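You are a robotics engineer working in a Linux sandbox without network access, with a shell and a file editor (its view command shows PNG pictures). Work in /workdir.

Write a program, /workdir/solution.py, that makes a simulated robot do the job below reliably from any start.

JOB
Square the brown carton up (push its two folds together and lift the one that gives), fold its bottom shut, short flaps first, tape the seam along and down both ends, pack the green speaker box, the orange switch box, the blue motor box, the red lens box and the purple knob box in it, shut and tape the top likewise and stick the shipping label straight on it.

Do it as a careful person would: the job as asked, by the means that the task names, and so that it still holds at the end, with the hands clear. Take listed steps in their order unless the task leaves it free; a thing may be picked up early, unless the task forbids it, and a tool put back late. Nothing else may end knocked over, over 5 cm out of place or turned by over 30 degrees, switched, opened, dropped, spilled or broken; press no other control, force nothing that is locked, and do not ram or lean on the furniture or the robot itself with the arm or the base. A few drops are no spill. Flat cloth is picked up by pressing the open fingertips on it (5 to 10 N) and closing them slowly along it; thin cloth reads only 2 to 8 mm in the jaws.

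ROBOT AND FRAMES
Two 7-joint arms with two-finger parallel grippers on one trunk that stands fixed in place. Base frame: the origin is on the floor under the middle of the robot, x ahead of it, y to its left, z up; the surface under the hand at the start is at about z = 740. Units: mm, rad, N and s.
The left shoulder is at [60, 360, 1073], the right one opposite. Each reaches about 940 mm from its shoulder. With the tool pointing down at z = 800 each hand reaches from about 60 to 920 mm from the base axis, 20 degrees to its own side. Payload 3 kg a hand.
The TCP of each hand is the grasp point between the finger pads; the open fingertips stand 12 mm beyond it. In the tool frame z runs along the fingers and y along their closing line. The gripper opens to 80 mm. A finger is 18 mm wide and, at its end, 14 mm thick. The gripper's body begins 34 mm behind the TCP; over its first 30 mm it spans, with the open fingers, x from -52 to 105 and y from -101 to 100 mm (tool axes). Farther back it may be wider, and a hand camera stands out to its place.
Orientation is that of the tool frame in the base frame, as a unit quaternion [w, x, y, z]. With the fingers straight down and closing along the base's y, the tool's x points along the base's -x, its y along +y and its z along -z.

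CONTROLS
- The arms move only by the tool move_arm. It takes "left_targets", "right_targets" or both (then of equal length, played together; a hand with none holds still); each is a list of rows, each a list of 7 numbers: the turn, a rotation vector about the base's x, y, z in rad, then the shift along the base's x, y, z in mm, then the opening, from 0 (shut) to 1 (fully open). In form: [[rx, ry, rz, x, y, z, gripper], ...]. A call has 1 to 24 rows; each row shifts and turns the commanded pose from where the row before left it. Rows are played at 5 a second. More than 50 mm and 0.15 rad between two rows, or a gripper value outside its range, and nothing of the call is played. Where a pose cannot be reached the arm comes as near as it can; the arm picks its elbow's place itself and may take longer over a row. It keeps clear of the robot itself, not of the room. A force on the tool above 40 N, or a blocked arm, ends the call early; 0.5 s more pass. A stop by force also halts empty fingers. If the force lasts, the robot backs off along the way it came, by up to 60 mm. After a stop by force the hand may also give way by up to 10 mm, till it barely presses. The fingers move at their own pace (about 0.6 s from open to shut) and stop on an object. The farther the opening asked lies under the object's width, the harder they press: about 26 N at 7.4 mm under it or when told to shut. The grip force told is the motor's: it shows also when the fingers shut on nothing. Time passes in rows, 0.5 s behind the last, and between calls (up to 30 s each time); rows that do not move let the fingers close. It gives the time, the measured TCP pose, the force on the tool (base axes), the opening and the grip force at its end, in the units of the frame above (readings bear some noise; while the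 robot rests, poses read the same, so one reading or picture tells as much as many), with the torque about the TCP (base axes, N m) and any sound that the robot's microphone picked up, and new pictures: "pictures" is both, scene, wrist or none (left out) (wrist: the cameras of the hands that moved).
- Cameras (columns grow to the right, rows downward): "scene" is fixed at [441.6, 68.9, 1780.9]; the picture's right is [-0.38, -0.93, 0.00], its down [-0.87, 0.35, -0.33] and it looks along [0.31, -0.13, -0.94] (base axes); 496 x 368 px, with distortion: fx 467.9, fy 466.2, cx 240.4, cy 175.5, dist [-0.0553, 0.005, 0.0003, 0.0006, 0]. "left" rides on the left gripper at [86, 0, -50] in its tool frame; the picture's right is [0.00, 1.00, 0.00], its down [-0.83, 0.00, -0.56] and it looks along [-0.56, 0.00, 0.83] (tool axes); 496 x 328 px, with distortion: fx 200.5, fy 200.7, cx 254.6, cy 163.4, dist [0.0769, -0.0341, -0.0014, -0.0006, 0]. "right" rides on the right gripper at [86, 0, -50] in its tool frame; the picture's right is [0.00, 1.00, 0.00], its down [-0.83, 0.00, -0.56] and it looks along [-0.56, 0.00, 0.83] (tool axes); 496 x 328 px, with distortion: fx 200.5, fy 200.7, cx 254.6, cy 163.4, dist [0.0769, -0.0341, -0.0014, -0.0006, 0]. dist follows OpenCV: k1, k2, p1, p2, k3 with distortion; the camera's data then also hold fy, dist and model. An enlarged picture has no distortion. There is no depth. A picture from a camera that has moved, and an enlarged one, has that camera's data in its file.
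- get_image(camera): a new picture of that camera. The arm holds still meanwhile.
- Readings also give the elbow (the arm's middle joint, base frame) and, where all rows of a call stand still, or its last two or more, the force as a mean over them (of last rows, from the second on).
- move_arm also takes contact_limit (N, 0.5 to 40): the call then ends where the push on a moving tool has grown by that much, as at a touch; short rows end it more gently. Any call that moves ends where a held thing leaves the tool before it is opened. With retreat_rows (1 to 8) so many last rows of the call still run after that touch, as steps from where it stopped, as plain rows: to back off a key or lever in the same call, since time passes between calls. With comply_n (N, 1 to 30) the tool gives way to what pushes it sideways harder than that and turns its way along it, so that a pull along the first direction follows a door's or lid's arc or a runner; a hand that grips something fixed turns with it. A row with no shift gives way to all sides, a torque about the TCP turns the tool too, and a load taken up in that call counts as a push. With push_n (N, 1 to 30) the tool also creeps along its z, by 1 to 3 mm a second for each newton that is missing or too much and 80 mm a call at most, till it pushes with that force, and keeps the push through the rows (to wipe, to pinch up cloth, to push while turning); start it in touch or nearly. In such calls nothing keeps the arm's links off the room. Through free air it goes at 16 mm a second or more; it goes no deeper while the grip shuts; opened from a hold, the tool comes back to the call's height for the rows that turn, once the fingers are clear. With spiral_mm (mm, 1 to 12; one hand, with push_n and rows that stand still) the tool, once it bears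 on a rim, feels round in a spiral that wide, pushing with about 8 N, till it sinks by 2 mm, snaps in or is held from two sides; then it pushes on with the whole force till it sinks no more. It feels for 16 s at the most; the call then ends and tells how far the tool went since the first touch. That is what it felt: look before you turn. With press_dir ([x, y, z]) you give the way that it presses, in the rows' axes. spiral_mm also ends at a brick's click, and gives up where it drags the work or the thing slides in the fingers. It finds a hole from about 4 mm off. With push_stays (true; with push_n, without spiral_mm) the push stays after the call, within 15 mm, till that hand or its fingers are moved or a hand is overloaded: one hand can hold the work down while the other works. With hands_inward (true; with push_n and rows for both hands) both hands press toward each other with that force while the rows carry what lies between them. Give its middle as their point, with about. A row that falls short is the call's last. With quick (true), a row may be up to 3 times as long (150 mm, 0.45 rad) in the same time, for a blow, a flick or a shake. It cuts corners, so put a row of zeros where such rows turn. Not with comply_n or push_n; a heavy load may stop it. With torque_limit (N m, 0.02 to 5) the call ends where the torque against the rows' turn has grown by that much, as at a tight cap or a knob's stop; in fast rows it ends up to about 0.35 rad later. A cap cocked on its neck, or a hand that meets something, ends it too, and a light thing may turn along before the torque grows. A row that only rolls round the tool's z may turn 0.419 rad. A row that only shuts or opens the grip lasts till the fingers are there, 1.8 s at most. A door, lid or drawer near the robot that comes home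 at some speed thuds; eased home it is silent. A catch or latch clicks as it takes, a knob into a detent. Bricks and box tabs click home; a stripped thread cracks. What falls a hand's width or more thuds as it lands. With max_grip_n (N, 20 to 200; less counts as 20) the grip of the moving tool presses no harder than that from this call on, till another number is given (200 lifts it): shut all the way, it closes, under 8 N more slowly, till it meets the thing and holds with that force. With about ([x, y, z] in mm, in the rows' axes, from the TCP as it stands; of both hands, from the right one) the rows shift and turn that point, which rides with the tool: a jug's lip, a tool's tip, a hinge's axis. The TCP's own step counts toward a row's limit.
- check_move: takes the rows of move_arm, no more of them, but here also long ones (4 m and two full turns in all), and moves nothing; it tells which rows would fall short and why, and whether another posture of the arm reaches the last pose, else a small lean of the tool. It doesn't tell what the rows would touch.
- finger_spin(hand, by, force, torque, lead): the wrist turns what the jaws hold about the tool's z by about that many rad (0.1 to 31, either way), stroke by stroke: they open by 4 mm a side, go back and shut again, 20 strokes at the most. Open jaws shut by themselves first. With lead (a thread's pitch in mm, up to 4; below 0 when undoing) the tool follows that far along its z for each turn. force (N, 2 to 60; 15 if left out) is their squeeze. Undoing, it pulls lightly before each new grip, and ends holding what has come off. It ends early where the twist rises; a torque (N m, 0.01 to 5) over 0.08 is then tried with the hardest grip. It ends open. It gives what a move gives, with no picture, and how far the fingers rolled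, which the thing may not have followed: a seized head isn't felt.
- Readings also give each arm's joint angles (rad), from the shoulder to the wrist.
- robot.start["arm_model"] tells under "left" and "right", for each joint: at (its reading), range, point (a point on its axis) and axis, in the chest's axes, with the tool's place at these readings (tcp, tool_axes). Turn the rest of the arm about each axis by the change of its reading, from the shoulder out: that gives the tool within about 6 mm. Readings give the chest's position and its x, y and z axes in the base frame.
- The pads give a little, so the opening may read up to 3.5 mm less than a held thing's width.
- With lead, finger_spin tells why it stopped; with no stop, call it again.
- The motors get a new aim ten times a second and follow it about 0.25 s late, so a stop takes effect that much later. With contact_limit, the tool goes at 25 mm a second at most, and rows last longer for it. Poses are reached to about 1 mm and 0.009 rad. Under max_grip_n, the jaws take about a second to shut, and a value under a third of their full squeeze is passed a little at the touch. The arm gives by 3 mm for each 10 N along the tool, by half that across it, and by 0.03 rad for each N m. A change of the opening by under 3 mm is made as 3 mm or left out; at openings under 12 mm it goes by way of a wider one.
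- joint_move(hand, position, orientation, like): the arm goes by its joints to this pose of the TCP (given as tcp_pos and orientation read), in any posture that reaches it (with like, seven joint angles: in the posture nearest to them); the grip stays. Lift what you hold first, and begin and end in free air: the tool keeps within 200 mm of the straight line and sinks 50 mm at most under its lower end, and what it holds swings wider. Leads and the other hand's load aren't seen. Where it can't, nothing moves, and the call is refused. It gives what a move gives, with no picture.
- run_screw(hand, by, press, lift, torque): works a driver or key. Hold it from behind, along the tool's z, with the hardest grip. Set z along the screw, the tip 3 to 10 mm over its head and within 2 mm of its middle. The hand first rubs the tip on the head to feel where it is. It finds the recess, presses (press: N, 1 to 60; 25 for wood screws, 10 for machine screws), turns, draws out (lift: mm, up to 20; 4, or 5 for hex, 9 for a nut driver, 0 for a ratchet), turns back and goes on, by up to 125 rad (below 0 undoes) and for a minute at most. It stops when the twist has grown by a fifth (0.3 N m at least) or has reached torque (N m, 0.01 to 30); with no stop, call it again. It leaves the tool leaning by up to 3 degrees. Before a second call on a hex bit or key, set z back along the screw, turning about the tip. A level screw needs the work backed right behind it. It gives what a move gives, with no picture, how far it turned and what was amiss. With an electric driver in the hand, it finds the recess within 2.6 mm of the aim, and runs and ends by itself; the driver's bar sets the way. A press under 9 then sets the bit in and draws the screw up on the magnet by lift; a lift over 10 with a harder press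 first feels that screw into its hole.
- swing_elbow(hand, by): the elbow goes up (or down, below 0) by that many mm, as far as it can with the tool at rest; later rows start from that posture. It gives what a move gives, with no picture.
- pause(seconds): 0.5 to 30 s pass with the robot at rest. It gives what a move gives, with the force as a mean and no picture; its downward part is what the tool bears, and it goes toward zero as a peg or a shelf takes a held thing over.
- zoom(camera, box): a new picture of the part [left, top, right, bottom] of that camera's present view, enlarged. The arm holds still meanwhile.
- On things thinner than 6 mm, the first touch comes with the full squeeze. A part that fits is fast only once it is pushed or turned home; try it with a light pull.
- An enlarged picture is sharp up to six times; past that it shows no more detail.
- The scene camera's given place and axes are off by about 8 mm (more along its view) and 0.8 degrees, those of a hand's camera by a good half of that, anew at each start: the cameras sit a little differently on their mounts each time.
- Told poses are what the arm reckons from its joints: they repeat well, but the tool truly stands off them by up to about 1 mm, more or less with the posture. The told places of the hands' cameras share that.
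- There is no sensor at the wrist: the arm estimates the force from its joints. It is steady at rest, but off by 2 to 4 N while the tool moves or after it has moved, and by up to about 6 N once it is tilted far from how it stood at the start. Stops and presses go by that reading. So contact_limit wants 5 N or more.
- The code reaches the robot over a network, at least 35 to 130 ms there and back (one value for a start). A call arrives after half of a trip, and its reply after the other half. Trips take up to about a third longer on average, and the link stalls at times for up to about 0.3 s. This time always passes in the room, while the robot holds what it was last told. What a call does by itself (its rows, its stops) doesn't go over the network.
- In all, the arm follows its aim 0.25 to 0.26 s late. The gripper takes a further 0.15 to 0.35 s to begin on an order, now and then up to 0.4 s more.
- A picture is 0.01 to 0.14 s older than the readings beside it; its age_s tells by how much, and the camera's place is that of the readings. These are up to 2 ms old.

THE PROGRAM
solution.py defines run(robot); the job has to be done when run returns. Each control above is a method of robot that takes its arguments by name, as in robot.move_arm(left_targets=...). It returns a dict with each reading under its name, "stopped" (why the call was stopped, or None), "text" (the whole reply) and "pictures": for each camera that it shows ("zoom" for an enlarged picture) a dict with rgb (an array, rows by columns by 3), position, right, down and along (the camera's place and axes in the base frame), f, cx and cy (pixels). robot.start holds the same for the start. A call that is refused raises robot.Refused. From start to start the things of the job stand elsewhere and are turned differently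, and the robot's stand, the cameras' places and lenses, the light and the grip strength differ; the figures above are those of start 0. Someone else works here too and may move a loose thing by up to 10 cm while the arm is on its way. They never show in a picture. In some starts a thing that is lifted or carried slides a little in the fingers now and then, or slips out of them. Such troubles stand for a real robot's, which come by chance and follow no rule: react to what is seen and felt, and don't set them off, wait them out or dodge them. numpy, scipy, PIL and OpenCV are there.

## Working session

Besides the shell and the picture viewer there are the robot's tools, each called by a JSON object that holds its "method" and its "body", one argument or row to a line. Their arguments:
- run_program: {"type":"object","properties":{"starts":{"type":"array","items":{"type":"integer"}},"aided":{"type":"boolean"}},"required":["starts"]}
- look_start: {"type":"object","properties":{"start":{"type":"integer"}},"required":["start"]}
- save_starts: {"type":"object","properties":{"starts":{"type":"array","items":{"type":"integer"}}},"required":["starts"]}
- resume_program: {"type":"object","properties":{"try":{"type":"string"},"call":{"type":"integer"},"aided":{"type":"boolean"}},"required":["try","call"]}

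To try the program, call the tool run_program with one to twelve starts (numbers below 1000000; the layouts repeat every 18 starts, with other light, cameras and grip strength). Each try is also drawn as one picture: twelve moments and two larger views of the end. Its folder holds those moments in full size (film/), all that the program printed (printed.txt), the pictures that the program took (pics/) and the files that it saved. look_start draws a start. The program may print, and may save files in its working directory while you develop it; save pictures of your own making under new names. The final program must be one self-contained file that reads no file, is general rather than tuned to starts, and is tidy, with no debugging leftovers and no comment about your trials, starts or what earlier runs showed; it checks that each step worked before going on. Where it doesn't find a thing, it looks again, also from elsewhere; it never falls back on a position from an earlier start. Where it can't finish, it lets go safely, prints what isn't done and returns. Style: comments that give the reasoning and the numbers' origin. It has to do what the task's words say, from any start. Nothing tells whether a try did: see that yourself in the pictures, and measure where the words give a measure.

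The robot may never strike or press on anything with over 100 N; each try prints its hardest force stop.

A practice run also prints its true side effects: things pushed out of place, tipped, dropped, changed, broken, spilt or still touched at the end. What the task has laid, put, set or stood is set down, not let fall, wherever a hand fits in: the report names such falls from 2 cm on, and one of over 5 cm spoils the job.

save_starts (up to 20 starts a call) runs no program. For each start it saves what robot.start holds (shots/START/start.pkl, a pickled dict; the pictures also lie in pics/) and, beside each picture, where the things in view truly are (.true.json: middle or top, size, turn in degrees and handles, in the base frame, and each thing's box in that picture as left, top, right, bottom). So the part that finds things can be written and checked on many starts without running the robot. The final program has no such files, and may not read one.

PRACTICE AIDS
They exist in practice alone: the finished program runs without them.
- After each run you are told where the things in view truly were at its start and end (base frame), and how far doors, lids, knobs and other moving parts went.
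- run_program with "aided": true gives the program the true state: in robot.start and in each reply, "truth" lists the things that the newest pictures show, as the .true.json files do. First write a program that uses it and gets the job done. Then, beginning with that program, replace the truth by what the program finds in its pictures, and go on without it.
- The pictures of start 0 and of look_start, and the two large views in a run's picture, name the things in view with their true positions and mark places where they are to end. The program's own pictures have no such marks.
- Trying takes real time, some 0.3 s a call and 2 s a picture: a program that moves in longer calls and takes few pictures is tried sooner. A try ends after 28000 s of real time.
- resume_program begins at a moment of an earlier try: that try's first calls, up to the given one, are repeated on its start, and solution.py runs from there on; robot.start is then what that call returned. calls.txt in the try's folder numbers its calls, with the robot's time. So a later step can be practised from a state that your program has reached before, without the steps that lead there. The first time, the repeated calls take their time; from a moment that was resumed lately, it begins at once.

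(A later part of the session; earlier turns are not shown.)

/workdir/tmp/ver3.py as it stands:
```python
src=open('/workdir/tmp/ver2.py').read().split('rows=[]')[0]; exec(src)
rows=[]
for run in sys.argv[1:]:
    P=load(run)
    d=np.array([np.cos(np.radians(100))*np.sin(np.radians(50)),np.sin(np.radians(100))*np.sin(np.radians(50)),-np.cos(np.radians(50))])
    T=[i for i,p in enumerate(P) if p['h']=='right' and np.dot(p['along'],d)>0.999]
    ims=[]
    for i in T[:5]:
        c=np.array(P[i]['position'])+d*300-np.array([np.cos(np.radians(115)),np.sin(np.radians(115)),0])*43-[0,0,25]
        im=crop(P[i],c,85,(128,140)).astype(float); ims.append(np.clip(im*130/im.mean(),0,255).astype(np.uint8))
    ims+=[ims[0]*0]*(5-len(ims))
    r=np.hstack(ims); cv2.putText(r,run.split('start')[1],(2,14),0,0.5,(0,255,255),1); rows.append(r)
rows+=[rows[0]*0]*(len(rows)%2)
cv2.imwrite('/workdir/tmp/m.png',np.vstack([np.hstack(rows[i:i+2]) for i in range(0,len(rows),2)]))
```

```bash
cd /workdir && cat src/e_boxes.py | sed -n 1,270p
```

```text
# ---------------------------------------------------------------- the boxes

BOXES = {"green": "speaker", "orange": "switch", "blue": "motor", "red": "lens", "purple": "knob"}
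BOX_SIZE = 75.0, 50.0, 34.0
BOX_TOP = TABLE + BOX_SIZE[2]
BOX_PITCH = 23   # the hand's lean toward its camera, which lifts the camera over the carton's far wall
# A place in the carton is the grasp point along the seam, its height as the box is let go, and the hand's roll.
# Three boxes lie crosswise on the floor and two on top of them; the sixth place is a spare one.
# The hand is nearly as wide as the carton is long, so it rolls to reach toward an end.
FLOOR_PLACES = [(50, 787, 27), (-56, 791, -27), (0, 776, 0)]
TOP_PLACES = [(52, 819, 18), (-52, 820, -18), (0, 811, 0)]
# The least and the most x and y for a box's middle: on the table, beside the carton and short of the board at x = 850.
PARKING = (610, 220), (815, 378)


def box_shape(numbers, size=BOX_SIZE):
    length, width, height = size
    return posed([block((-length / 2, length / 2), (-width / 2, width / 2), (TABLE, TABLE + height))], *numbers)


def find_box(view, colour, size=BOX_SIZE):
    """x, y and turn of the box of that colour on the table, and the share of its outline that fits."""
    best = None, 0.0
    for blob in blobs(cv2.dilate(coloured(view, colour).astype(np.uint8), np.ones((5, 5))), 150):
        middle = middle_of(view, blob, TABLE + size[2] * 0.55)
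        # The board's pictures hold the same colours, but seem to lie beyond the arm's reach.
        if middle[0] > 450 and middle[1] < 650 and np.linalg.norm(level(middle - SHOULDER["left"])) < 970:
            # The hull closes over the white print.
            hull = cv2.convexHull(cv2.findNonZero(filled(view, [blob]) & coloured(view, colour)))
            found, share = best_fit([view], [filled(view, [hull])], lambda numbers: box_shape(numbers, size),
                                    [(*middle[:2], yaw) for yaw in (0, 60, 120)], 0.9)
            if share:
                best = best_of([best, (found, share * in_sight(view, box_shape(found, size)[0]))])
    return best


def find_box_any_way_up(view, colour):
    """The same, with the box's length, width and height after its turn. Lying flat wins a near tie."""
    fits = [(size, *find_box(view, colour, size)) for size in (BOX_SIZE, (75.0, 34.0, 50.0), (50.0, 34.0, 75.0))]
    return best_of([(np.r_[found, size], share - 0.1 * (size != BOX_SIZE)) for size, found, share in fits if share])


def still_there(view, colour, box):
    """Whether the box's colour lies inside the outline that it should have, give or take 6 mm."""
    corners = box_shape(box)[0]
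    exact, wider = (silhouette(view, corners + np.sign(corners - corners.mean(axis=0)) * grow) > 0 for grow in (0, 6))
    mask = coloured(view, colour) & view.known
    mask &= filled(view, [blob for blob in blobs(mask) if np.any(filled(view, [blob]) & exact)]) > 0
    return np.sum(mask & exact) > 0.1 * np.sum(exact) and np.sum(mask & ~wider) < 0.03 * np.sum(exact)


def is_packed(view, colour, carton):
    """Whether the colour shows inside the carton's walls."""
    corners = block((-HALF_LONG, HALF_LONG), (-HALF_WIDE, HALF_WIDE), (0, SHORT_HINGE))
    inside = vec(*[carton.at(*corner) for corner in corners])
    return bool(blobs(silhouette(view, inside) & coloured(view, colour), 120))


def is_bare(view, carton, along, width):
    """Whether no box shows on a strip across the carton's floor. A box's colour covers a tenth of it or more."""
    corners = block((along - width / 2, along + width / 2), (-30, 45), (2 * BOARD + BOX_SIZE[2] - carton.foot,))
    strip = vec(*[carton.at(*corner) for corner in corners])
    return all(share_of(coloured(view, colour), view, strip) < 0.04 for colour in BOXES)


def camera_side(place, line):
    """Of the two ways along a line, the one to which the left wrist can turn its camera at that place."""
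    middle = bearing_of(level(place) - SHOULDER["left"]) + 55
    return heading(middle + wrap(line - middle, 180))


def box_grasp(box, up=0):
    """The jaws close across the box's width, just under its top, so that the fingers need little room in the carton."""
    return level(box, BOX_TOP - 4 + up), upright(camera_side(box, box[2]), BOX_PITCH)


def likely_grasps(box):
    """A box that is slid or set down turns by a few degrees, which may swap the camera's side."""
    return [box_grasp(box + (0, 0, twist)) for twist in (-4, 4)]


def box_reach(box):
    """How far from the shoulder the wrist has to go for the box."""
    return max(np.linalg.norm(wrist_from_shoulder("left", *grasp)) for grasp in likely_grasps(box))


def under_flaps(box, carton, spare):
    """Whether the hand that takes the box would meet one of the carton's spread flaps."""
    body = np.vstack([block((-20, 20), np.linspace(-101, 101, 9), (-36, -110)), block((-52, 111), (0,), (-50,))])
    body = np.vstack([point + body @ axes.T for point, axes in likely_grasps(box)]) - carton.centre
    along, far = abs(body @ carton.along) - HALF_LONG, abs(body @ carton.far) - HALF_WIDE
    return np.any((np.minimum(along, far) < spare) & (np.maximum(along, far) < FLAP + spare))


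def nuisance(box, carton):
    """What a box costs where it lies, in mm of sliding: very much on the ground that the carton needs,
    and much where it could not simply be taken once the carton stands open."""
    return 10000 * (box[1] < 225) + 1500 * (box_reach(box) > 770 or under_flaps(box, carton, 12))


def overlap(one, size, other, other_size):
    """Whether two oblongs (x, y, turn) of these sizes share any ground."""
    return cv2.rotatedRectangleIntersection((one[:2].tolist(), size, one[2]),
                                            (other[:2].tolist(), other_size, other[2]))[0] > 0


def crowds(box, other):
    """Whether two boxes lie within 10 mm of each other, or one lies where the open jaws go for the other."""
    body, jaws = (85, 60), (44, 112)
    return any(overlap(box, one, other, two) for one, two in ((body, body), (jaws, body), (body, jaws)))


def sliding_hand(box, way):
    """Where the fingertips press on a box to slide it, and the hand's axes. The table grips so well that the box
    tips unless it is pressed behind its middle. The fingertips trail: pushed ahead or sideways, they dig in."""
    arm = level(level(box) - unit(way) * 14 - SHOULDER["left"])
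    reach = min(np.linalg.norm(arm), 902)
    point = level(SHOULDER["left"] + unit(arm) * reach, BOX_TOP)
    if unit(arm) @ unit(way) < -0.7:   # toward the shoulder, the hand leans out as far as the reach asks
        return point, upright(unit(arm), np.interp(reach, (650, 800, 870, 900), (10, 33, 41, 48)))
    side = camera_side(box, bearing_of(way))
    return point, upright(side, -10 * np.sign(side @ way))


def way_to_room(box, others, carton):
    """The cost and the way of the best slide, often none, after which the box is within reach and the jaws fit round it.
    The cost is in mm of sliding: a bump into another box is bad, a bad end is worse, and the rest is ruled out."""
    def cost(way):
        moved, length = box + way, np.linalg.norm(way)
        bad = [2 * (box_reach(moved) > (755 if length else 775)),
               carton is not None and under_flaps(moved, carton, 12 if length else 0),
               any(overlap(moved, (30, 110 if length else 100), other, BOX_SIZE[:2]) for other in others)]
        if not length:
            return 400 * sum(bad)
        astray = np.any(moved[:2] < np.minimum(box[:2], PARKING[0])) or np.any(moved[:2] > np.maximum(box[:2], PARKING[1]))
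        point, axes = sliding_hand(box, way)
        too_far = any(np.linalg.norm(wrist_from_shoulder("left", end + EZ * 12, axes)) > 778 for end in (point, point + way))
        bumps = sum(any(overlap(box + way * part, (85, 60), other, BOX_SIZE[:2]) for part in (0.33, 0.67, 1))
                    for other in others)
        return length + 250 * bumps + 400 * sum(bad) + 2000 * (astray or too_far)

    best = cost(np.zeros(3)), np.zeros(3)
    for length, angle in itertools.product(range(20, 261, 15), range(0, 360, 15)):
        if length < best[0]:
            best = min(best, (cost(heading(angle) * length), heading(angle) * length), key=lambda pair: pair[0])
    return best


def parking_moves(boxes, carton):
    """A list of (colour, new place) that gets the boxes out of the way: the cheapest of many random plans,
    each of which packs the boxes toward another corner of the table's near left part."""
    (least_x, least_y), (most_x, most_y) = PARKING
    most_y = max(most_y, *(box[1] for box in boxes.values()))   # the table reaches as far as a box lies
    places = [(nuisance(place, carton), place)
              for place in block(range(most_x, least_x + 10, -10), np.arange(most_y, least_y, -10), (SEAM - 90,))]
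    at_first = {colour: nuisance(box, carton) for colour, box in boxes.items()}
    chance, best = np.random.default_rng(0), (sum(at_first.values()), [])
    for draw in range(300):
        corner = heading(chance.uniform(0, 180))
        places.sort(key=lambda pair: pair[0] - pair[1] @ corner)
        lying, left_over, moves, cost = dict(boxes), dict(at_first), [], 0
        for colour in [*chance.permutation(list(boxes)), *chance.permutation(list(boxes))]:
            # The later draws also move boxes that are not in the way, which makes room for others.
            if cost < best[0] and any(left_over.values()) and (left_over[colour] or chance.random() < draw / 500):
                others = [lying[other] for other in lying if other != colour]
                free = next((pair for pair in places if not any(crowds(pair[1], other) for other in others)), None)
                if free and free[0] < max(1, left_over[colour]):
                    cost += 60 + way_to_room(lying[colour], others, None)[0]   # a move counts as 60 mm of sliding
                    left_over[colour], lying[colour] = free
                    moves.append((str(colour), lying[colour]))
        best = min(best, (cost + sum(left_over.values()), moves), key=lambda pair: pair[0])
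    if best[0] >= 10000:
        raise Trouble("there is no room to put the boxes aside")
    return best[1]


def over_box(arms, box):
    """Go high over a place, with the wrist turned so that it reaches both the boxes and the carton."""
    axes = upright(heading(bearing_of(level(box) - SHOULDER["left"]) + 25), BOX_PITCH)
    arms.posture("left", within_span("left", level(box, BOX_TOP + 180), axes), axes, (0.1, 0.4, 0.1, 1.6, -0.2, 1.4, -2.2))


def drag(arms, axes, first, press, *way):
    """Feel for a box's top with the lower edge of the fingertips, press mm deeper, and go on by the way's offsets."""
    def pose(up):
        return placed(first + EZ * up, axes, vec(-9 * np.sign(axes[2, 0]), 0, 12), 0.15)

    arms.one("left", (within_span("left", *pose(120)[:2]), axes, 0.15), pose(20), pose(6))
    if not arms.one("left", pose(-7), step=2.5, contact_limit=8, may_stop=True):
        arms.shift("left", EZ * -press, step=2.5); say(arms, 'dragging')
        arms.one("left", *[(arms.aim["left"][0] + offset, axes) for offset in way], step=5, contact_limit=22, may_stop=True); say(arms, 'dragged')
    arms.rise("left", 950)


def slide_box(arms, box, way):
    """Press on the box's top with some 12 N and slide it."""
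    point, axes = sliding_hand(box, way)
    if np.linalg.norm(level(point - SHOULDER["left"])) > 850:
        way = unit(way) * min(np.linalg.norm(way), 100)   # so far out, the wrist bends for no longer a slide
    drag(arms, axes, point, 6, way)


def lay_box_flat(arms, box, height):
    """Press on the top of a box that stands on a narrow side, 7 mm from its edge, and draw it over that edge."""
    out = camera_side(box, box[2] + 90)
    edge, arm = level(box, TABLE) - out * BOX_SIZE[2] / 2, out * 7 + EZ * height
    arc = [turn(np.cross(out, EZ), angle) @ arm - arm for angle in range(5, 56, 5)]
    drag(arms, upright(out, BOX_PITCH), edge + arm, 2.5, *arc)


def grasp_box(arms, eyes, colour, box):
    """Come down on the box, with a last look from just above it, and shut the jaws on it."""
    arms.one("left", box_grasp(box, 130) + (0.85,), box_grasp(box, 45))
    view = eyes.view("left")
    if not still_there(view, colour, box):
        # A small difference is made good here, where the camera is nearest.
        found, share = find_box(view, colour); say(arms, 'not there', found, box, share)
        if share < 0.6 or np.linalg.norm(level(found - box)) > 20 or abs(wrap(found[2] - box[2], 180)) > 6:
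            raise Trouble("the %s box has moved" % colour)
        arms.shift("left", level(found - box))
    arms.shift("left", EZ * -23)
    arms.shift("left", EZ * -22, step=10, contact_limit=10)
    arms.set_grip("left", 0)
    if abs(arms.width("left") - BOX_SIZE[1]) > 6:
        raise Trouble("the fingers missed the %s box" % colour)


def set_box_down(arms, *places):
    """Set the box on the first of the places where no other one is felt under it. Gives that place."""
    for place in places:
        arms.one("left", (level(arms.aim["left"][0], max(arms.aim["left"][0][2], BOX_TOP + 55)), None))
        arms.one("left", box_grasp(place, arms.aim["left"][0][2] - BOX_TOP), box_grasp(place, 45))
        arms.one("left", box_grasp(place, 1), step=5, contact_limit=10, may_stop=True)
        if not arms.holds("left", 40) or arms.position("left")[2] < BOX_TOP + 16:
            break
    arms.set_grip("left", 0.85)
    arms.one("left", box_grasp(place, 170))
    return place


def in_carton(carton, place, height=None):
    """The waypoint at or over a place. It lies beyond the seam, which keeps the leaning hand off the near wall."""
    along, lowest, roll = place
    point = level(carton.at(along, 13 if roll else 17, 0), height or lowest)
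    return point, turn(carton.far, roll) @ upright(carton.far, BOX_PITCH)


def put_in(arms, carton, place):
    """Lower the box into the carton until it is at its place or rests on something, and let go."""
    arms.one("left", in_carton(carton, place, 950), in_carton(carton, place, 885))
    arms.one("left", in_carton(carton, place), step=8, contact_limit=12, may_stop=True); say(arms, 'down', arms.position('left'), arms.width('left'))
    if arms.holds("left", 40) and arms.position("left")[2] > place[1] + 22:
        raise Trouble("something in the carton is in the box's way")
    arms.set_grip("left", 0.74)
    arms.rise("left", 960)


def widen_gap(arms, carton):
    """Open the jaws in the carton's middle: that pushes the boxes there toward the ends."""
    axes = upright(carton.far, BOX_PITCH)
    point = level(carton.at(0, 17, 0), 782)
    arms.one("left", (point + EZ * 140, axes, 0), (point + EZ * 65, axes))
    arms.one("left", (point, axes), step=10, contact_limit=12)
    for grip in (0.3, 0.6, 0.9):
        arms.set_grip("left", grip)
    say(arms, 'widened', arms.width('left'))
    arms.set_grip("left", 0.6)
    arms.shift("left", EZ * 170)
```

```bash
cd /workdir && cmp solution.py tmp/final_090.py
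```

```text
(no output)
```

{"method": "run_program", "body": {
  "starts": [9003,9005,9007,9011,9014,9017,9018,9022,9024,9028,9031,9033]
}}

```text
start 9003: the program ran to its end; ended at 1537 s after 829 calls; force stops 0; side effects: none; picture: runs/091_start9003/film.png
truly, at the start (base frame, mm): brown carton middle [660.0, -35.0, 742.0], turned -92.0 degrees; green speaker box middle [651.0, 144.0, 757.0], turned -73.0 degrees; brown carton inside top [615.0, -34.0, 818.0], turned -92.0 degrees; orange switch box middle [777.0, 283.0, 757.0], turned 9.0 degrees; blue motor box middle [630.0, 250.0, 757.0], turned -9.0 degrees; red lens box middle [625.0, 378.0, 757.0], turned -11.0 degrees; purple knob box middle [786.0, 170.0, 757.0], turned -60.0 degrees; shipping label middle [887.0, -343.0, 815.0], turned -88.0 degrees; brown carton back bottom flap middle [567.0, -182.0, 751.0], turned to 0.0 degrees (shut 90.0, open 0.0); brown carton back wall middle [656.0, -185.0, 751.0], turned to 178.0 degrees (shut 90.0, open 0.0); brown carton back top flap middle [745.0, -187.0, 751.0], turned to 0.0 degrees (shut 90.0, open 0.0); brown carton front bottom flap middle [571.0, -32.0, 742.0], turned to 0.0 degrees (shut 90.0, open 0.0); brown carton left bottom flap middle [576.0, 3.0, 748.0], turned to 0.0 degrees (shut 90.0, open 0.0); brown carton left wall middle [661.0, 0.0, 748.0], turned to 2.0 degrees (shut 90.0, open 0.0); brown carton front top flap middle [749.0, -37.0, 742.0], turned to 0.0 degrees (shut 90.0, open 0.0); brown carton left top flap middle [746.0, -2.0, 748.0], turned to 0.0 degrees (shut 90.0, open 0.0)
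truly, at the end (base frame, mm): brown carton middle [722.0, 27.0, 792.0], turned -66.0 degrees; shipping label middle [621.0, -20.0, 846.0], turned 24.0 degrees; brown carton right top flap middle [682.0, -74.0, 839.0], turned to 89.7 degrees (shut 90.0, open 0.0); brown carton left top flap middle [624.0, 61.0, 839.0], turned to 89.6 degrees (shut 90.0, open 0.0); brown carton right wall middle [698.0, -109.0, 792.0], turned to 88.1 degrees (shut 90.0, open 0.0); brown carton left wall middle [607.0, 96.0, 792.0], turned to 88.1 degrees (shut 90.0, open 0.0); red tape gun middle [714.0, -488.0, 769.0], turned 3.0 degrees; brown carton back top flap middle [618.0, -25.0, 844.0], turned to 88.9 degrees (shut 90.0, open 0.0); brown carton front top flap middle [687.0, 11.0, 844.0], turned to 88.8 degrees (shut 90.0, open 0.0); label feeder middle [913.0, -342.0, 777.0], turned -88.0 degrees; brown carton back wall middle [584.0, -40.0, 792.0], turned to 91.9 degrees (shut 90.0, open 0.0)
truly, parts that move: brown carton back bottom flap turns from 90 (shut) to 0 (open) degrees: 0 at the start, -2.2 to 90.4 on the way, 90 at the end; brown carton back wall turns from 90 (shut) to 0 (open) degrees: 178 at the start, 45 to 178 on the way, 91.9 at the end; brown carton back top flap turns from 90 (shut) to 0 (open) degrees: 0 at the start, -91.5 to 89 on the way, 88.9 at the end; brown carton front bottom flap turns from 90 (shut) to 0 (open) degrees: 0 at the start, 0 to 90.3 on the way, 90 at the end; brown carton left bottom flap turns from 90 (shut) to 0 (open) degrees: 0 at the start, 0 to 145.6 on the way, 89.7 at the end; brown carton left wall turns from 90 (shut) to 0 (open) degrees: 2 at the start, 2 to 135 on the way, 88.1 at the end; brown carton front top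 flap turns from 90 (shut) to 0 (open) degrees: 0 at the start, -91.2 to 88.9 on the way, 88.8 at the end; brown carton left top flap turns from 90 (shut) to 0 (open) degrees: 0 at the start, -108.4 to 106.6 on the way, 89.6 at the end

start 9005: the program ran to its end; ended at 1616 s after 839 calls; force stops 0; side effects: none; picture: runs/091_start9005/film.png
truly, at the start (base frame, mm): brown carton middle [694.0, -45.0, 742.0], turned -95.0 degrees; green speaker box middle [584.0, 207.0, 757.0], turned 38.0 degrees; brown carton inside top [649.0, -41.0, 818.0], turned -95.0 degrees; orange switch box middle [600.0, 322.0, 757.0], turned -83.0 degrees; blue motor box middle [692.0, 162.0, 757.0], turned 10.0 degrees; red lens box middle [702.0, 268.0, 757.0], turned -7.0 degrees; purple knob box middle [821.0, 277.0, 757.0], turned -45.0 degrees; shipping label middle [897.0, -354.0, 815.0], turned -86.0 degrees; brown carton back bottom flap middle [592.0, -187.0, 751.0], turned to 0.0 degrees (shut 90.0, open 0.0); brown carton back wall middle [681.0, -194.0, 751.0], turned to 178.0 degrees (shut 90.0, open 0.0); brown carton front bottom flap middle [605.0, -37.0, 742.0], turned to 0.0 degrees (shut 90.0, open 0.0); brown carton left bottom flap middle [612.0, -3.0, 748.0], turned to 0.0 degrees (shut 90.0, open 0.0); brown carton back top flap middle [769.0, -202.0, 751.0], turned to 0.0 degrees (shut 90.0, open 0.0); brown carton left wall middle [697.0, -10.0, 748.0], turned to 2.0 degrees (shut 90.0, open 0.0); brown carton front top flap middle [782.0, -52.0, 742.0], turned to 0.0 degrees (shut 90.0, open 0.0); brown carton left top flap middle [781.0, -17.0, 748.0], turned to 0.0 degrees (shut 90.0, open 0.0)
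truly, at the end (base frame, mm): brown carton middle [730.0, 27.0, 792.0], turned -66.0 degrees; shipping label middle [629.0, -22.0, 846.0], turned 24.0 degrees; brown carton right top flap middle [689.0, -74.0, 839.0], turned to 89.6 degrees (shut 90.0, open 0.0); brown carton left top flap middle [632.0, 62.0, 839.0], turned to 89.6 degrees (shut 90.0, open 0.0); brown carton right wall middle [705.0, -108.0, 792.0], turned to 88.1 degrees (shut 90.0, open 0.0); brown carton left wall middle [615.0, 97.0, 792.0], turned to 88.1 degrees (shut 90.0, open 0.0); brown carton back top flap middle [626.0, -23.0, 844.0], turned to 88.9 degrees (shut 90.0, open 0.0); brown carton front top flap middle [695.0, 12.0, 844.0], turned to 88.5 degrees (shut 90.0, open 0.0); brown carton back wall middle [591.0, -39.0, 792.0], turned to 91.9 degrees (shut 90.0, open 0.0); label feeder middle [923.0, -352.0, 777.0], turned -86.0 degrees; red tape gun middle [744.0, -544.0, 769.0], turned -1.0 degrees; brown carton left bottom flap middle [632.0, 62.0, 745.0], turned to 89.7 degrees (shut 90.0, open 0.0); leaflet middle [953.0, -36.0, 873.0], turned -85.0 degrees
truly, parts that move: brown carton back bottom flap turns from 90 (shut) to 0 (open) degrees: 0 at the start, -2.2 to 90.3 on the way, 90 at the end; brown carton back wall turns from 90 (shut) to 0 (open) degrees: 178 at the start, 45 to 178 on the way, 91.9 at the end; brown carton front bottom flap turns from 90 (shut) to 0 (open) degrees: 0 at the start, 0 to 90.3 on the way, 90 at the end; brown carton left bottom flap turns from 90 (shut) to 0 (open) degrees: 0 at the start, 0 to 145.9 on the way, 89.7 at the end; brown carton back top flap turns from 90 (shut) to 0 (open) degrees: 0 at the start, -90.1 to 88.9 on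 the way, 88.9 at the end; brown carton left wall turns from 90 (shut) to 0 (open) degrees: 2 at the start, 2 to 135 on the way, 88.1 at the end; brown carton front top flap turns from 90 (shut) to 0 (open) degrees: 0 at the start, -91.2 to 89.4 on the way, 88.5 at the end; brown carton left top flap turns from 90 (shut) to 0 (open) degrees: 0 at the start, -108.8 to 107.3 on the way, 89.6 at the end

start 9007: the program ran to its end; ended at 1585 s after 843 calls; force stops 0; side effects: none; picture: runs/091_start9007/film.png
truly, at the start (base frame, mm): brown carton middle [672.0, 37.0, 742.0], turned -91.0 degrees; green speaker box middle [613.0, 223.0, 757.0], turned -65.0 degrees; brown carton inside top [628.0, 37.0, 818.0], turned -91.0 degrees; orange switch box middle [602.0, 334.0, 757.0], turned -34.0 degrees; blue motor box middle [733.0, 201.0, 757.0], turned -168.0 degrees; red lens box middle [712.0, 387.0, 757.0], turned 113.0 degrees; purple knob box middle [868.0, 366.0, 757.0], turned 147.0 degrees; shipping label middle [894.0, -304.0, 815.0], turned -87.0 degrees; brown carton back bottom flap middle [582.0, -112.0, 751.0], turned to 0.0 degrees (shut 90.0, open 0.0); brown carton right bottom flap middle [586.0, -148.0, 744.0], turned to -0.0 degrees (shut 90.0, open 0.0); brown carton back wall middle [671.0, -113.0, 751.0], turned to 178.0 degrees (shut 90.0, open 0.0); brown carton front bottom flap middle [583.0, 37.0, 742.0], turned to 0.0 degrees (shut 90.0, open 0.0); brown carton back top flap middle [760.0, -114.0, 751.0], turned to 0.0 degrees (shut 90.0, open 0.0); brown carton left bottom flap middle [588.0, 73.0, 748.0], turned to 0.0 degrees (shut 90.0, open 0.0); brown carton left wall middle [673.0, 72.0, 748.0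], turned to 2.0 degrees (shut 90.0, open 0.0); brown carton front top flap middle [761.0, 36.0, 742.0], turned to 0.0 degrees (shut 90.0, open 0.0)
truly, at the end (base frame, mm): brown carton middle [728.0, 28.0, 792.0], turned -66.0 degrees; shipping label middle [627.0, -21.0, 845.0], turned 23.0 degrees; brown carton right top flap middle [688.0, -74.0, 839.0], turned to 89.7 degrees (shut 90.0, open 0.0); brown carton left top flap middle [630.0, 62.0, 839.0], turned to 89.7 degrees (shut 90.0, open 0.0); brown carton right wall middle [704.0, -108.0, 792.0], turned to 88.0 degrees (shut 90.0, open 0.0); brown carton left wall middle [614.0, 97.0, 792.0], turned to 88.0 degrees (shut 90.0, open 0.0); brown carton back top flap middle [625.0, -24.0, 843.0], turned to 90.0 degrees (shut 90.0, open 0.0); red tape gun middle [778.0, -469.0, 769.0], turned 5.0 degrees; brown carton front top flap middle [693.0, 12.0, 843.0], turned to 90.0 degrees (shut 90.0, open 0.0); label feeder middle [920.0, -303.0, 777.0], turned -87.0 degrees; brown carton back wall middle [590.0, -39.0, 792.0], turned to 92.0 degrees (shut 90.0, open 0.0)
truly, parts that move: brown carton back bottom flap turns from 90 (shut) to 0 (open) degrees: 0 at the start, -2.3 to 90.3 on the way, 90 at the end; brown carton right bottom flap turns from 90 (shut) to 0 (open) degrees: -0 at the start, -0 to 149.5 on the way, 89.7 at the end; brown carton back wall turns from 90 (shut) to 0 (open) degrees: 178 at the start, 45 to 178 on the way, 92 at the end; brown carton front bottom flap turns from 90 (shut) to 0 (open) degrees: 0 at the start, 0 to 90.3 on the way, 90 at the end; brown carton back top flap turns from 90 (shut) to 0 (open) degrees: 0 at the start, -91.5 to 90.1 on the way, 90 at the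 end; brown carton left bottom flap turns from 90 (shut) to 0 (open) degrees: 0 at the start, 0 to 150.9 on the way, 89.7 at the end; brown carton left wall turns from 90 (shut) to 0 (open) degrees: 2 at the start, 2 to 135 on the way, 88 at the end; brown carton front top flap turns from 90 (shut) to 0 (open) degrees: 0 at the start, -91.1 to 90.1 on the way, 90 at the end
Drawing back: the fingers missed the green box

start 9011: the program ran to its end; ended at 1641 s after 860 calls; force stops 0; side effects: none; picture: runs/091_start9011/film.png
truly, at the start (base frame, mm): brown carton middle [671.0, -11.0, 742.0], turned -84.0 degrees; green speaker box middle [598.0, 265.0, 757.0], turned 11.0 degrees; brown carton inside top [627.0, -16.0, 818.0], turned -84.0 degrees; orange switch box middle [605.0, 402.0, 757.0], turned -121.0 degrees; blue motor box middle [729.0, 189.0, 757.0], turned 13.0 degrees; red lens box middle [740.0, 351.0, 757.0], turned 83.0 degrees; purple knob box middle [822.0, 241.0, 757.0], turned -89.0 degrees; shipping label middle [904.0, -318.0, 815.0], turned -104.0 degrees; brown carton front bottom flap middle [583.0, -20.0, 742.0], turned to 0.0 degrees (shut 90.0, open 0.0); brown carton left bottom flap middle [583.0, 15.0, 748.0], turned to 0.0 degrees (shut 90.0, open 0.0); brown carton back bottom flap middle [598.0, -170.0, 751.0], turned to 0.0 degrees (shut 90.0, open 0.0); brown carton left wall middle [668.0, 24.0, 748.0], turned to 2.0 degrees (shut 90.0, open 0.0); brown carton back wall middle [687.0, -160.0, 751.0], turned to 178.0 degrees (shut 90.0, open 0.0); brown carton left top flap middle [752.0, 32.0, 748.0], turned to 0.0 degrees (shut 90.0, open 0.0); brown carton front top flap middle [760.0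, -2.0, 742.0], turned to 0.0 degrees (shut 90.0, open 0.0); brown carton back top flap middle [775.0, -151.0, 751.0], turned to 0.0 degrees (shut 90.0, open 0.0)
truly, at the end (base frame, mm): brown carton middle [730.0, 28.0, 792.0], turned -66.0 degrees; shipping label middle [627.0, -23.0, 846.0], turned 23.0 degrees; brown carton right top flap middle [689.0, -73.0, 839.0], turned to 89.7 degrees (shut 90.0, open 0.0); brown carton left top flap middle [632.0, 63.0, 839.0], turned to 89.6 degrees (shut 90.0, open 0.0); brown carton right wall middle [705.0, -107.0, 792.0], turned to 88.1 degrees (shut 90.0, open 0.0); red tape gun middle [676.0, -479.0, 769.0], turned 11.0 degrees; brown carton left wall middle [616.0, 98.0, 792.0], turned to 88.1 degrees (shut 90.0, open 0.0); brown carton back top flap middle [626.0, -22.0, 844.0], turned to 89.0 degrees (shut 90.0, open 0.0); brown carton front top flap middle [695.0, 13.0, 844.0], turned to 88.8 degrees (shut 90.0, open 0.0); brown carton back wall middle [591.0, -38.0, 792.0], turned to 91.9 degrees (shut 90.0, open 0.0); label feeder middle [929.0, -324.0, 777.0], turned -104.0 degrees
truly, parts that move: brown carton front bottom flap turns from 90 (shut) to 0 (open) degrees: 0 at the start, 0 to 90.3 on the way, 90 at the end; brown carton left bottom flap turns from 90 (shut) to 0 (open) degrees: 0 at the start, 0 to 146.5 on the way, 89.7 at the end; brown carton back bottom flap turns from 90 (shut) to 0 (open) degrees: 0 at the start, -2.2 to 90.4 on the way, 90 at the end; brown carton left wall turns from 90 (shut) to 0 (open) degrees: 2 at the start, 2 to 135 on the way, 88.1 at the end; brown carton back wall turns from 90 (shut) to 0 (open) degrees: 178 at the start, 45 to 178 on the way, 91.9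 at the end; brown carton left top flap turns from 90 (shut) to 0 (open) degrees: 0 at the start, -109.2 to 107.2 on the way, 89.6 at the end; brown carton front top flap turns from 90 (shut) to 0 (open) degrees: 0 at the start, -91.5 to 88.9 on the way, 88.8 at the end; brown carton back top flap turns from 90 (shut) to 0 (open) degrees: 0 at the start, -90.1 to 89.1 on the way, 89 at the end
Drawing back: a move was cut short (stopped in row 4 (left hand): the held thing left the tool; the commanded pose is now the measured one)

start 9014: the program ran to its end; ended at 1551 s after 838 calls; force stops 1, the hardest at 40 N; side effects: none; picture: runs/091_start9014/film.png
truly, at the start (base frame, mm): brown carton middle [701.0, -19.0, 742.0], turned -104.0 degrees; green speaker box middle [806.0, 150.0, 757.0], turned -12.0 degrees; brown carton inside top [658.0, -8.0, 818.0], turned -104.0 degrees; orange switch box middle [634.0, 316.0, 757.0], turned -6.0 degrees; blue motor box middle [706.0, 162.0, 757.0], turned 3.0 degrees; red lens box middle [720.0, 312.0, 757.0], turned -85.0 degrees; purple knob box middle [809.0, 262.0, 757.0], turned 82.0 degrees; shipping label middle [870.0, -295.0, 815.0], turned -90.0 degrees; brown carton back wall middle [664.0, -164.0, 751.0], turned to 178.0 degrees (shut 90.0, open 0.0); brown carton back bottom flap middle [578.0, -142.0, 751.0], turned to 0.0 degrees (shut 90.0, open 0.0); brown carton right bottom flap middle [573.0, -177.0, 744.0], turned to -0.0 degrees (shut 90.0, open 0.0); brown carton back top flap middle [750.0, -186.0, 751.0], turned to 0.0 degrees (shut 90.0, open 0.0); brown carton front bottom flap middle [615.0, 3.0, 742.0], turned to 0.0 degrees (shut 90.0, open 0.0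); brown carton left wall middle [710.0, 15.0, 748.0], turned to 2.0 degrees (shut 90.0, open 0.0); brown carton front top flap middle [788.0, -41.0, 742.0], turned to 0.0 degrees (shut 90.0, open 0.0); brown carton left bottom flap middle [628.0, 36.0, 748.0], turned to 0.0 degrees (shut 90.0, open 0.0)
truly, at the end (base frame, mm): brown carton middle [705.0, 27.0, 792.0], turned -66.0 degrees; shipping label middle [604.0, -24.0, 845.0], turned 24.0 degrees; brown carton right top flap middle [664.0, -74.0, 839.0], turned to 89.7 degrees (shut 90.0, open 0.0); red tape gun middle [673.0, -455.0, 769.0], turned 10.0 degrees; brown carton right wall middle [681.0, -108.0, 792.0], turned to 88.1 degrees (shut 90.0, open 0.0); brown carton left top flap middle [606.0, 62.0, 839.0], turned to 89.7 degrees (shut 90.0, open 0.0); brown carton left wall middle [590.0, 96.0, 792.0], turned to 88.1 degrees (shut 90.0, open 0.0); brown carton back top flap middle [601.0, -24.0, 843.0], turned to 89.9 degrees (shut 90.0, open 0.0); brown carton front top flap middle [670.0, 12.0, 843.0], turned to 89.9 degrees (shut 90.0, open 0.0); label feeder middle [896.0, -295.0, 777.0], turned -90.0 degrees; brown carton back wall middle [566.0, -39.0, 792.0], turned to 91.9 degrees (shut 90.0, open 0.0); brown carton left bottom flap middle [606.0, 62.0, 745.0], turned to 89.7 degrees (shut 90.0, open 0.0); brown carton front bottom flap middle [670.0, 12.0, 742.0], turned to 90.0 degrees (shut 90.0, open 0.0)
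truly, parts that move: brown carton back wall turns from 90 (shut) to 0 (open) degrees: 178 at the start, 45 to 178 on the way, 91.9 at the end; brown carton back bottom flap turns from 90 (shut) to 0 (open) degrees: 0 at the start, -2.2 to 90.3 on the way, 90 at the end; brown carton right bottom flap turns from 90 (shut) to 0 (open) degrees: -0 at the start, -0 to 154.9 on the way, 89.7 at the end; brown carton back top flap turns from 90 (shut) to 0 (open) degrees: 0 at the start, -91.8 to 90.1 on the way, 89.9 at the end; brown carton front bottom flap turns from 90 (shut) to 0 (open) degrees: 0 at the start, 0 to 90.3 on the way, 90 at the end; brown carton left wall turns from 90 (shut) to 0 (open) degrees: 2 at the start, 2 to 135 on the way, 88.1 at the end; brown carton front top flap turns from 90 (shut) to 0 (open) degrees: 0 at the start, -91.8 to 90 on the way, 89.9 at the end; brown carton left bottom flap turns from 90 (shut) to 0 (open) degrees: 0 at the start, 0 to 146.1 on the way, 89.7 at the end

start 9017: the program ran to its end; ended at 1666 s after 895 calls; force stops 1, the hardest at 40 N; side effects: none; picture: runs/091_start9017/film.png
truly, at the start (base frame, mm): brown carton middle [693.0, -176.0, 742.0], turned -98.0 degrees; green speaker box middle [555.0, 66.0, 757.0], turned 34.0 degrees; brown carton inside top [649.0, -170.0, 818.0], turned -98.0 degrees; orange switch box middle [586.0, 236.0, 757.0], turned 157.0 degrees; blue motor box middle [646.0, 73.0, 757.0], turned -95.0 degrees; red lens box middle [684.0, 242.0, 757.0], turned 67.0 degrees; purple knob box middle [809.0, 165.0, 757.0], turned -140.0 degrees; shipping label middle [930.0, -463.0, 815.0], turned -115.0 degrees; brown carton back bottom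 flap middle [585.0, -312.0, 751.0], turned to 0.0 degrees (shut 90.0, open 0.0); brown carton front bottom flap middle [605.0, -164.0, 742.0], turned to 0.0 degrees (shut 90.0, open 0.0); brown carton left bottom flap middle [614.0, -130.0, 748.0], turned to 0.0 degrees (shut 90.0, open 0.0); brown carton back wall middle [673.0, -324.0, 751.0], turned to 178.0 degrees (shut 90.0, open 0.0); brown carton left wall middle [698.0, -141.0, 748.0], turned to 2.0 degrees (shut 90.0, open 0.0); brown carton back top flap middle [761.0, -336.0, 751.0], turned to 0.0 degrees (shut 90.0, open 0.0); brown carton front top flap middle [781.0, -188.0, 742.0], turned to 0.0 degrees (shut 90.0, open 0.0); brown carton left top flap middle [782.0, -153.0, 748.0], turned to 0.0 degrees (shut 90.0, open 0.0)
truly, at the end (base frame, mm): brown carton middle [730.0, 30.0, 792.0], turned -65.0 degrees; shipping label middle [625.0, -21.0, 845.0], turned 25.0 degrees; brown carton right top flap middle [691.0, -72.0, 839.0], turned to 89.7 degrees (shut 90.0, open 0.0); brown carton left top flap middle [632.0, 63.0, 839.0], turned to 89.7 degrees (shut 90.0, open 0.0); brown carton right wall middle [708.0, -106.0, 792.0], turned to 88.0 degrees (shut 90.0, open 0.0); brown carton left wall middle [614.0, 97.0, 792.0], turned to 88.0 degrees (shut 90.0, open 0.0); brown carton back top flap middle [627.0, -23.0, 843.0], turned to 90.0 degrees (shut 90.0, open 0.0); brown carton front top flap middle [695.0, 14.0, 843.0], turned to 89.9 degrees (shut 90.0, open 0.0); brown carton back wall middle [592.0, -39.0, 792.0], turned to 92.0 degrees (shut 90.0, open 0.0); leaflet middle [965.0, -155.0, 873.0], turned -91.0 degrees; label feeder middle [954.0, -474.0, 777.0], turned -115.0 degrees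; red tape gun middle [691.0, -649.0, 769.0], turned 18.0 degrees
truly, parts that move: brown carton back bottom flap turns from 90 (shut) to 0 (open) degrees: 0 at the start, -2.3 to 90.3 on the way, 90 at the end; brown carton front bottom flap turns from 90 (shut) to 0 (open) degrees: 0 at the start, 0 to 90.3 on the way, 90 at the end; brown carton left bottom flap turns from 90 (shut) to 0 (open) degrees: 0 at the start, 0 to 147.9 on the way, 89.7 at the end; brown carton back wall turns from 90 (shut) to 0 (open) degrees: 178 at the start, 45 to 178 on the way, 92 at the end; brown carton left wall turns from 90 (shut) to 0 (open) degrees: 2 at the start, 2 to 135 on the way, 88 at the end; brown carton back top flap turns from 90 (shut) to 0 (open) degrees: 0 at the start, -90.8 to 90.1 on the way, 90 at the end; brown carton front top flap turns from 90 (shut) to 0 (open) degrees: 0 at the start, -91.5 to 90 on the way, 89.9 at the end; brown carton left top flap turns from 90 (shut) to 0 (open) degrees: 0 at the start, -109 to 107.3 on the way, 89.7 at the end
Drawing back: a move was cut short (stopped in row 17 (right hand): the force on the tool passed its limit at 40 N (the readings are from after the stop); the commanded pose is now the measured one)
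Drawing back: the green box has moved

start 9018: the program ran to its end; ended at 1699 s after 879 calls; force stops 0; side effects: none; picture: runs/091_start9018/film.png
truly, at the start (base frame, mm): brown carton middle [664.0, -163.0, 742.0], turned -75.0 degrees; green speaker box middle [774.0, 307.0, 757.0], turned 7.0 degrees; brown carton inside top [621.0, -174.0, 818.0], turned -75.0 degrees; orange switch box middle [644.0, 31.0, 757.0], turned 52.0 degrees; blue motor box middle [907.0, 166.0, 757.0], turned -106.0 degrees; red lens box middle [731.0, 175.0, 757.0], turned 62.0 degrees; purple knob box middle [832.0, 66.0, 757.0], turned 175.0 degrees; shipping label middle [943.0, -450.0, 815.0], turned -88.0 degrees; brown carton back bottom flap middle [617.0, -330.0, 751.0], turned to 0.0 degrees (shut 90.0, open 0.0); brown carton back wall middle [702.0, -307.0, 751.0], turned to 178.0 degrees (shut 90.0, open 0.0); brown carton front bottom flap middle [578.0, -185.0, 742.0], turned to 0.0 degrees (shut 90.0, open 0.0); brown carton left bottom flap middle [573.0, -150.0, 748.0], turned to 0.0 degrees (shut 90.0, open 0.0); brown carton back top flap middle [788.0, -285.0, 751.0], turned to 0.0 degrees (shut 90.0, open 0.0); brown carton left wall middle [655.0, -129.0, 748.0], turned to 2.0 degrees (shut 90.0, open 0.0); brown carton front top flap middle [750.0, -140.0, 742.0], turned to 0.0 degrees (shut 90.0, open 0.0); brown carton left top flap middle [737.0, -107.0, 748.0], turned to 0.0 degrees (shut 90.0, open 0.0)
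truly, at the end (base frame, mm): brown carton middle [731.0, 28.0, 792.0], turned -66.0 degrees; shipping label middle [628.0, -24.0, 846.0], turned 24.0 degrees; brown carton right top flap middle [690.0, -73.0, 839.0], turned to 89.6 degrees (shut 90.0, open 0.0); brown carton left top flap middle [633.0, 63.0, 839.0], turned to 89.6 degrees (shut 90.0, open 0.0); brown carton right wall middle [706.0, -108.0, 792.0], turned to 88.0 degrees (shut 90.0, open 0.0); brown carton left wall middle [617.0, 97.0, 792.0], turned to 88.0 degrees (shut 90.0, open 0.0); brown carton back top flap middle [627.0, -23.0, 844.0], turned to 88.8 degrees (shut 90.0, open 0.0); brown carton front top flap middle [696.0, 12.0, 844.0], turned to 88.4 degrees (shut 90.0, open 0.0); brown carton back wall middle [592.0, -38.0, 792.0], turned to 92.0 degrees (shut 90.0, open 0.0); leaflet middle [1006.0, -157.0, 873.0], turned -87.0 degrees; label feeder middle [969.0, -450.0, 777.0], turned -88.0 degrees; red tape gun middle [740.0, -635.0, 769.0], turned 12.0 degrees
truly, parts that move: brown carton back bottom flap turns from 90 (shut) to 0 (open) degrees: 0 at the start, -2.2 to 90.4 on the way, 90 at the end; brown carton back wall turns from 90 (shut) to 0 (open) degrees: 178 at the start, 45 to 178 on the way, 92 at the end; brown carton front bottom flap turns from 90 (shut) to 0 (open) degrees: 0 at the start, 0 to 90.4 on the way, 90 at the end; brown carton left bottom flap turns from 90 (shut) to 0 (open) degrees: 0 at the start, 0 to 147.6 on the way, 89.7 at the end; brown carton back top flap turns from 90 (shut) to 0 (open) degrees: 0 at the start, -89.9 to 88.8 on the way, 88.8 at the end; brown carton left wall turns from 90 (shut) to 0 (open) degrees: 2 at the start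, 2 to 135 on the way, 88 at the end; brown carton front top flap turns from 90 (shut) to 0 (open) degrees: 0 at the start, -91.4 to 89.9 on the way, 88.4 at the end; brown carton left top flap turns from 90 (shut) to 0 (open) degrees: 0 at the start, -109.1 to 107.3 on the way, 89.6 at the end

start 9022: the program ran to its end; ended at 1643 s after 873 calls; force stops 0; side effects: none; picture: runs/091_start9022/film.png
truly, at the start (base frame, mm): brown carton middle [695.0, -23.0, 742.0], turned -91.0 degrees; green speaker box middle [569.0, 240.0, 757.0], turned 124.0 degrees; brown carton inside top [651.0, -22.0, 818.0], turned -91.0 degrees; orange switch box middle [627.0, 381.0, 757.0], turned 32.0 degrees; blue motor box middle [800.0, 323.0, 757.0], turned -111.0 degrees; red lens box middle [686.0, 258.0, 757.0], turned -84.0 degrees; purple knob box middle [765.0, 206.0, 757.0], turned 100.0 degrees; shipping label middle [931.0, -307.0, 815.0], turned -87.0 degrees; brown carton back bottom flap middle [605.0, -172.0, 751.0], turned to 0.0 degrees (shut 90.0, open 0.0); brown carton back wall middle [693.0, -173.0, 751.0], turned to 178.0 degrees (shut 90.0, open 0.0); brown carton front bottom flap middle [606.0, -22.0, 742.0], turned to 0.0 degrees (shut 90.0, open 0.0); brown carton left bottom flap middle [611.0, 13.0, 748.0], turned to 0.0 degrees (shut 90.0, open 0.0); brown carton back top flap middle [782.0, -174.0, 751.0], turned to 0.0 degrees (shut 90.0, open 0.0); brown carton left wall middle [696.0, 12.0, 748.0], turned to 2.0 degrees (shut 90.0, open 0.0); brown carton front top flap middle [784.0, -24.0, 742.0], turned to 0.0 degrees (shut 90.0, open 0.0); brown carton left top flap middle [781.0, 11.0, 748.0], turned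 to 0.0 degrees (shut 90.0, open 0.0)
truly, at the end (base frame, mm): brown carton middle [729.0, 27.0, 792.0], turned -66.0 degrees; shipping label middle [627.0, -23.0, 846.0], turned 24.0 degrees; brown carton right top flap middle [688.0, -74.0, 839.0], turned to 89.6 degrees (shut 90.0, open 0.0); brown carton left top flap middle [631.0, 62.0, 839.0], turned to 89.6 degrees (shut 90.0, open 0.0); brown carton right wall middle [704.0, -109.0, 792.0], turned to 88.1 degrees (shut 90.0, open 0.0); brown carton left wall middle [615.0, 96.0, 792.0], turned to 88.1 degrees (shut 90.0, open 0.0); red tape gun middle [728.0, -479.0, 769.0], turned 4.0 degrees; brown carton back top flap middle [625.0, -24.0, 844.0], turned to 88.6 degrees (shut 90.0, open 0.0); brown carton front top flap middle [694.0, 11.0, 844.0], turned to 88.2 degrees (shut 90.0, open 0.0); brown carton back wall middle [590.0, -39.0, 792.0], turned to 91.9 degrees (shut 90.0, open 0.0); label feeder middle [957.0, -306.0, 777.0], turned -87.0 degrees
truly, parts that move: brown carton back bottom flap turns from 90 (shut) to 0 (open) degrees: 0 at the start, -2.3 to 90.3 on the way, 90 at the end; brown carton back wall turns from 90 (shut) to 0 (open) degrees: 178 at the start, 45 to 178 on the way, 91.9 at the end; brown carton front bottom flap turns from 90 (shut) to 0 (open) degrees: 0 at the start, 0 to 90.3 on the way, 90 at the end; brown carton left bottom flap turns from 90 (shut) to 0 (open) degrees: 0 at the start, 0 to 147.3 on the way, 89.7 at the end; brown carton back top flap turns from 90 (shut) to 0 (open) degrees: 0 at the start, -90.1 to 88.6 on the way, 88.6 at the end; brown carton left wall turns from 90 (shut) to 0 (open) degrees: 2 at the start, 2 to 135 on the way,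 88.1 at the end; brown carton front top flap turns from 90 (shut) to 0 (open) degrees: 0 at the start, -91.1 to 89.5 on the way, 88.2 at the end; brown carton left top flap turns from 90 (shut) to 0 (open) degrees: 0 at the start, -108.4 to 107.4 on the way, 89.6 at the end
Drawing back: a move was cut short (stopped in row 12 (right hand): the held thing left the tool; the commanded pose is now the measured one)

start 9024: the program ran to its end; ended at 1558 s after 835 calls; force stops 0; side effects: none; picture: runs/091_start9024/film.png
truly, at the start (base frame, mm): brown carton middle [686.0, -33.0, 742.0], turned -107.0 degrees; green speaker box middle [676.0, 410.0, 757.0], turned 69.0 degrees; brown carton inside top [643.0, -20.0, 818.0], turned -107.0 degrees; orange switch box middle [745.0, 174.0, 757.0], turned 69.0 degrees; blue motor box middle [706.0, 276.0, 757.0], turned -80.0 degrees; red lens box middle [583.0, 169.0, 757.0], turned -10.0 degrees; purple knob box middle [889.0, 310.0, 757.0], turned -69.0 degrees; shipping label middle [870.0, -295.0, 815.0], turned -90.0 degrees; brown carton back bottom flap middle [558.0, -151.0, 751.0], turned to 0.0 degrees (shut 90.0, open 0.0); brown carton right bottom flap middle [552.0, -185.0, 744.0], turned to -0.0 degrees (shut 90.0, open 0.0); brown carton back wall middle [643.0, -176.0, 751.0], turned to 178.0 degrees (shut 90.0, open 0.0); brown carton front bottom flap middle [601.0, -7.0, 742.0], turned to 0.0 degrees (shut 90.0, open 0.0); brown carton left bottom flap middle [615.0, 25.0, 748.0], turned to 0.0 degrees (shut 90.0, open 0.0); brown carton left wall middle [696.0, 1.0, 748.0], turned to 2.0 degrees (shut 90.0, open 0.0); brown carton back top flap middle [728.0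, -202.0, 751.0], turned to 0.0 degrees (shut 90.0, open 0.0); brown carton front top flap middle [771.0, -58.0, 742.0], turned to 0.0 degrees (shut 90.0, open 0.0)
truly, at the end (base frame, mm): brown carton middle [705.0, 30.0, 792.0], turned -66.0 degrees; shipping label middle [602.0, -19.0, 846.0], turned 25.0 degrees; brown carton right top flap middle [664.0, -71.0, 839.0], turned to 89.6 degrees (shut 90.0, open 0.0); brown carton left top flap middle [607.0, 65.0, 839.0], turned to 89.6 degrees (shut 90.0, open 0.0); brown carton right wall middle [681.0, -105.0, 792.0], turned to 88.0 degrees (shut 90.0, open 0.0); brown carton left wall middle [590.0, 99.0, 792.0], turned to 88.0 degrees (shut 90.0, open 0.0); red tape gun middle [730.0, -482.0, 769.0], turned 8.0 degrees; brown carton back top flap middle [601.0, -21.0, 844.0], turned to 88.8 degrees (shut 90.0, open 0.0); brown carton front top flap middle [670.0, 15.0, 844.0], turned to 88.6 degrees (shut 90.0, open 0.0); label feeder middle [896.0, -295.0, 777.0], turned -90.0 degrees; brown carton back wall middle [566.0, -37.0, 792.0], turned to 92.0 degrees (shut 90.0, open 0.0)
truly, parts that move: brown carton back bottom flap turns from 90 (shut) to 0 (open) degrees: 0 at the start, -2.3 to 90.3 on the way, 90 at the end; brown carton right bottom flap turns from 90 (shut) to 0 (open) degrees: -0 at the start, -0 to 149.3 on the way, 89.7 at the end; brown carton back wall turns from 90 (shut) to 0 (open) degrees: 178 at the start, 45 to 178 on the way, 92 at the end; brown carton front bottom flap turns from 90 (shut) to 0 (open) degrees: 0 at the start, 0 to 90.3 on the way, 90 at the end; brown carton left bottom flap turns from 90 (shut) to 0 (open) degrees: 0 at the start, 0 to 149.5 on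 the way, 89.7 at the end; brown carton left wall turns from 90 (shut) to 0 (open) degrees: 2 at the start, 2 to 135 on the way, 88 at the end; brown carton back top flap turns from 90 (shut) to 0 (open) degrees: 0 at the start, -89.4 to 88.8 on the way, 88.8 at the end; brown carton front top flap turns from 90 (shut) to 0 (open) degrees: 0 at the start, -91.4 to 88.7 on the way, 88.6 at the end
Drawing back: the fingers missed the red box

start 9028: the program ran to its end; ended at 1767 s after 945 calls; force stops 0; side effects: none; picture: runs/091_start9028/film.png
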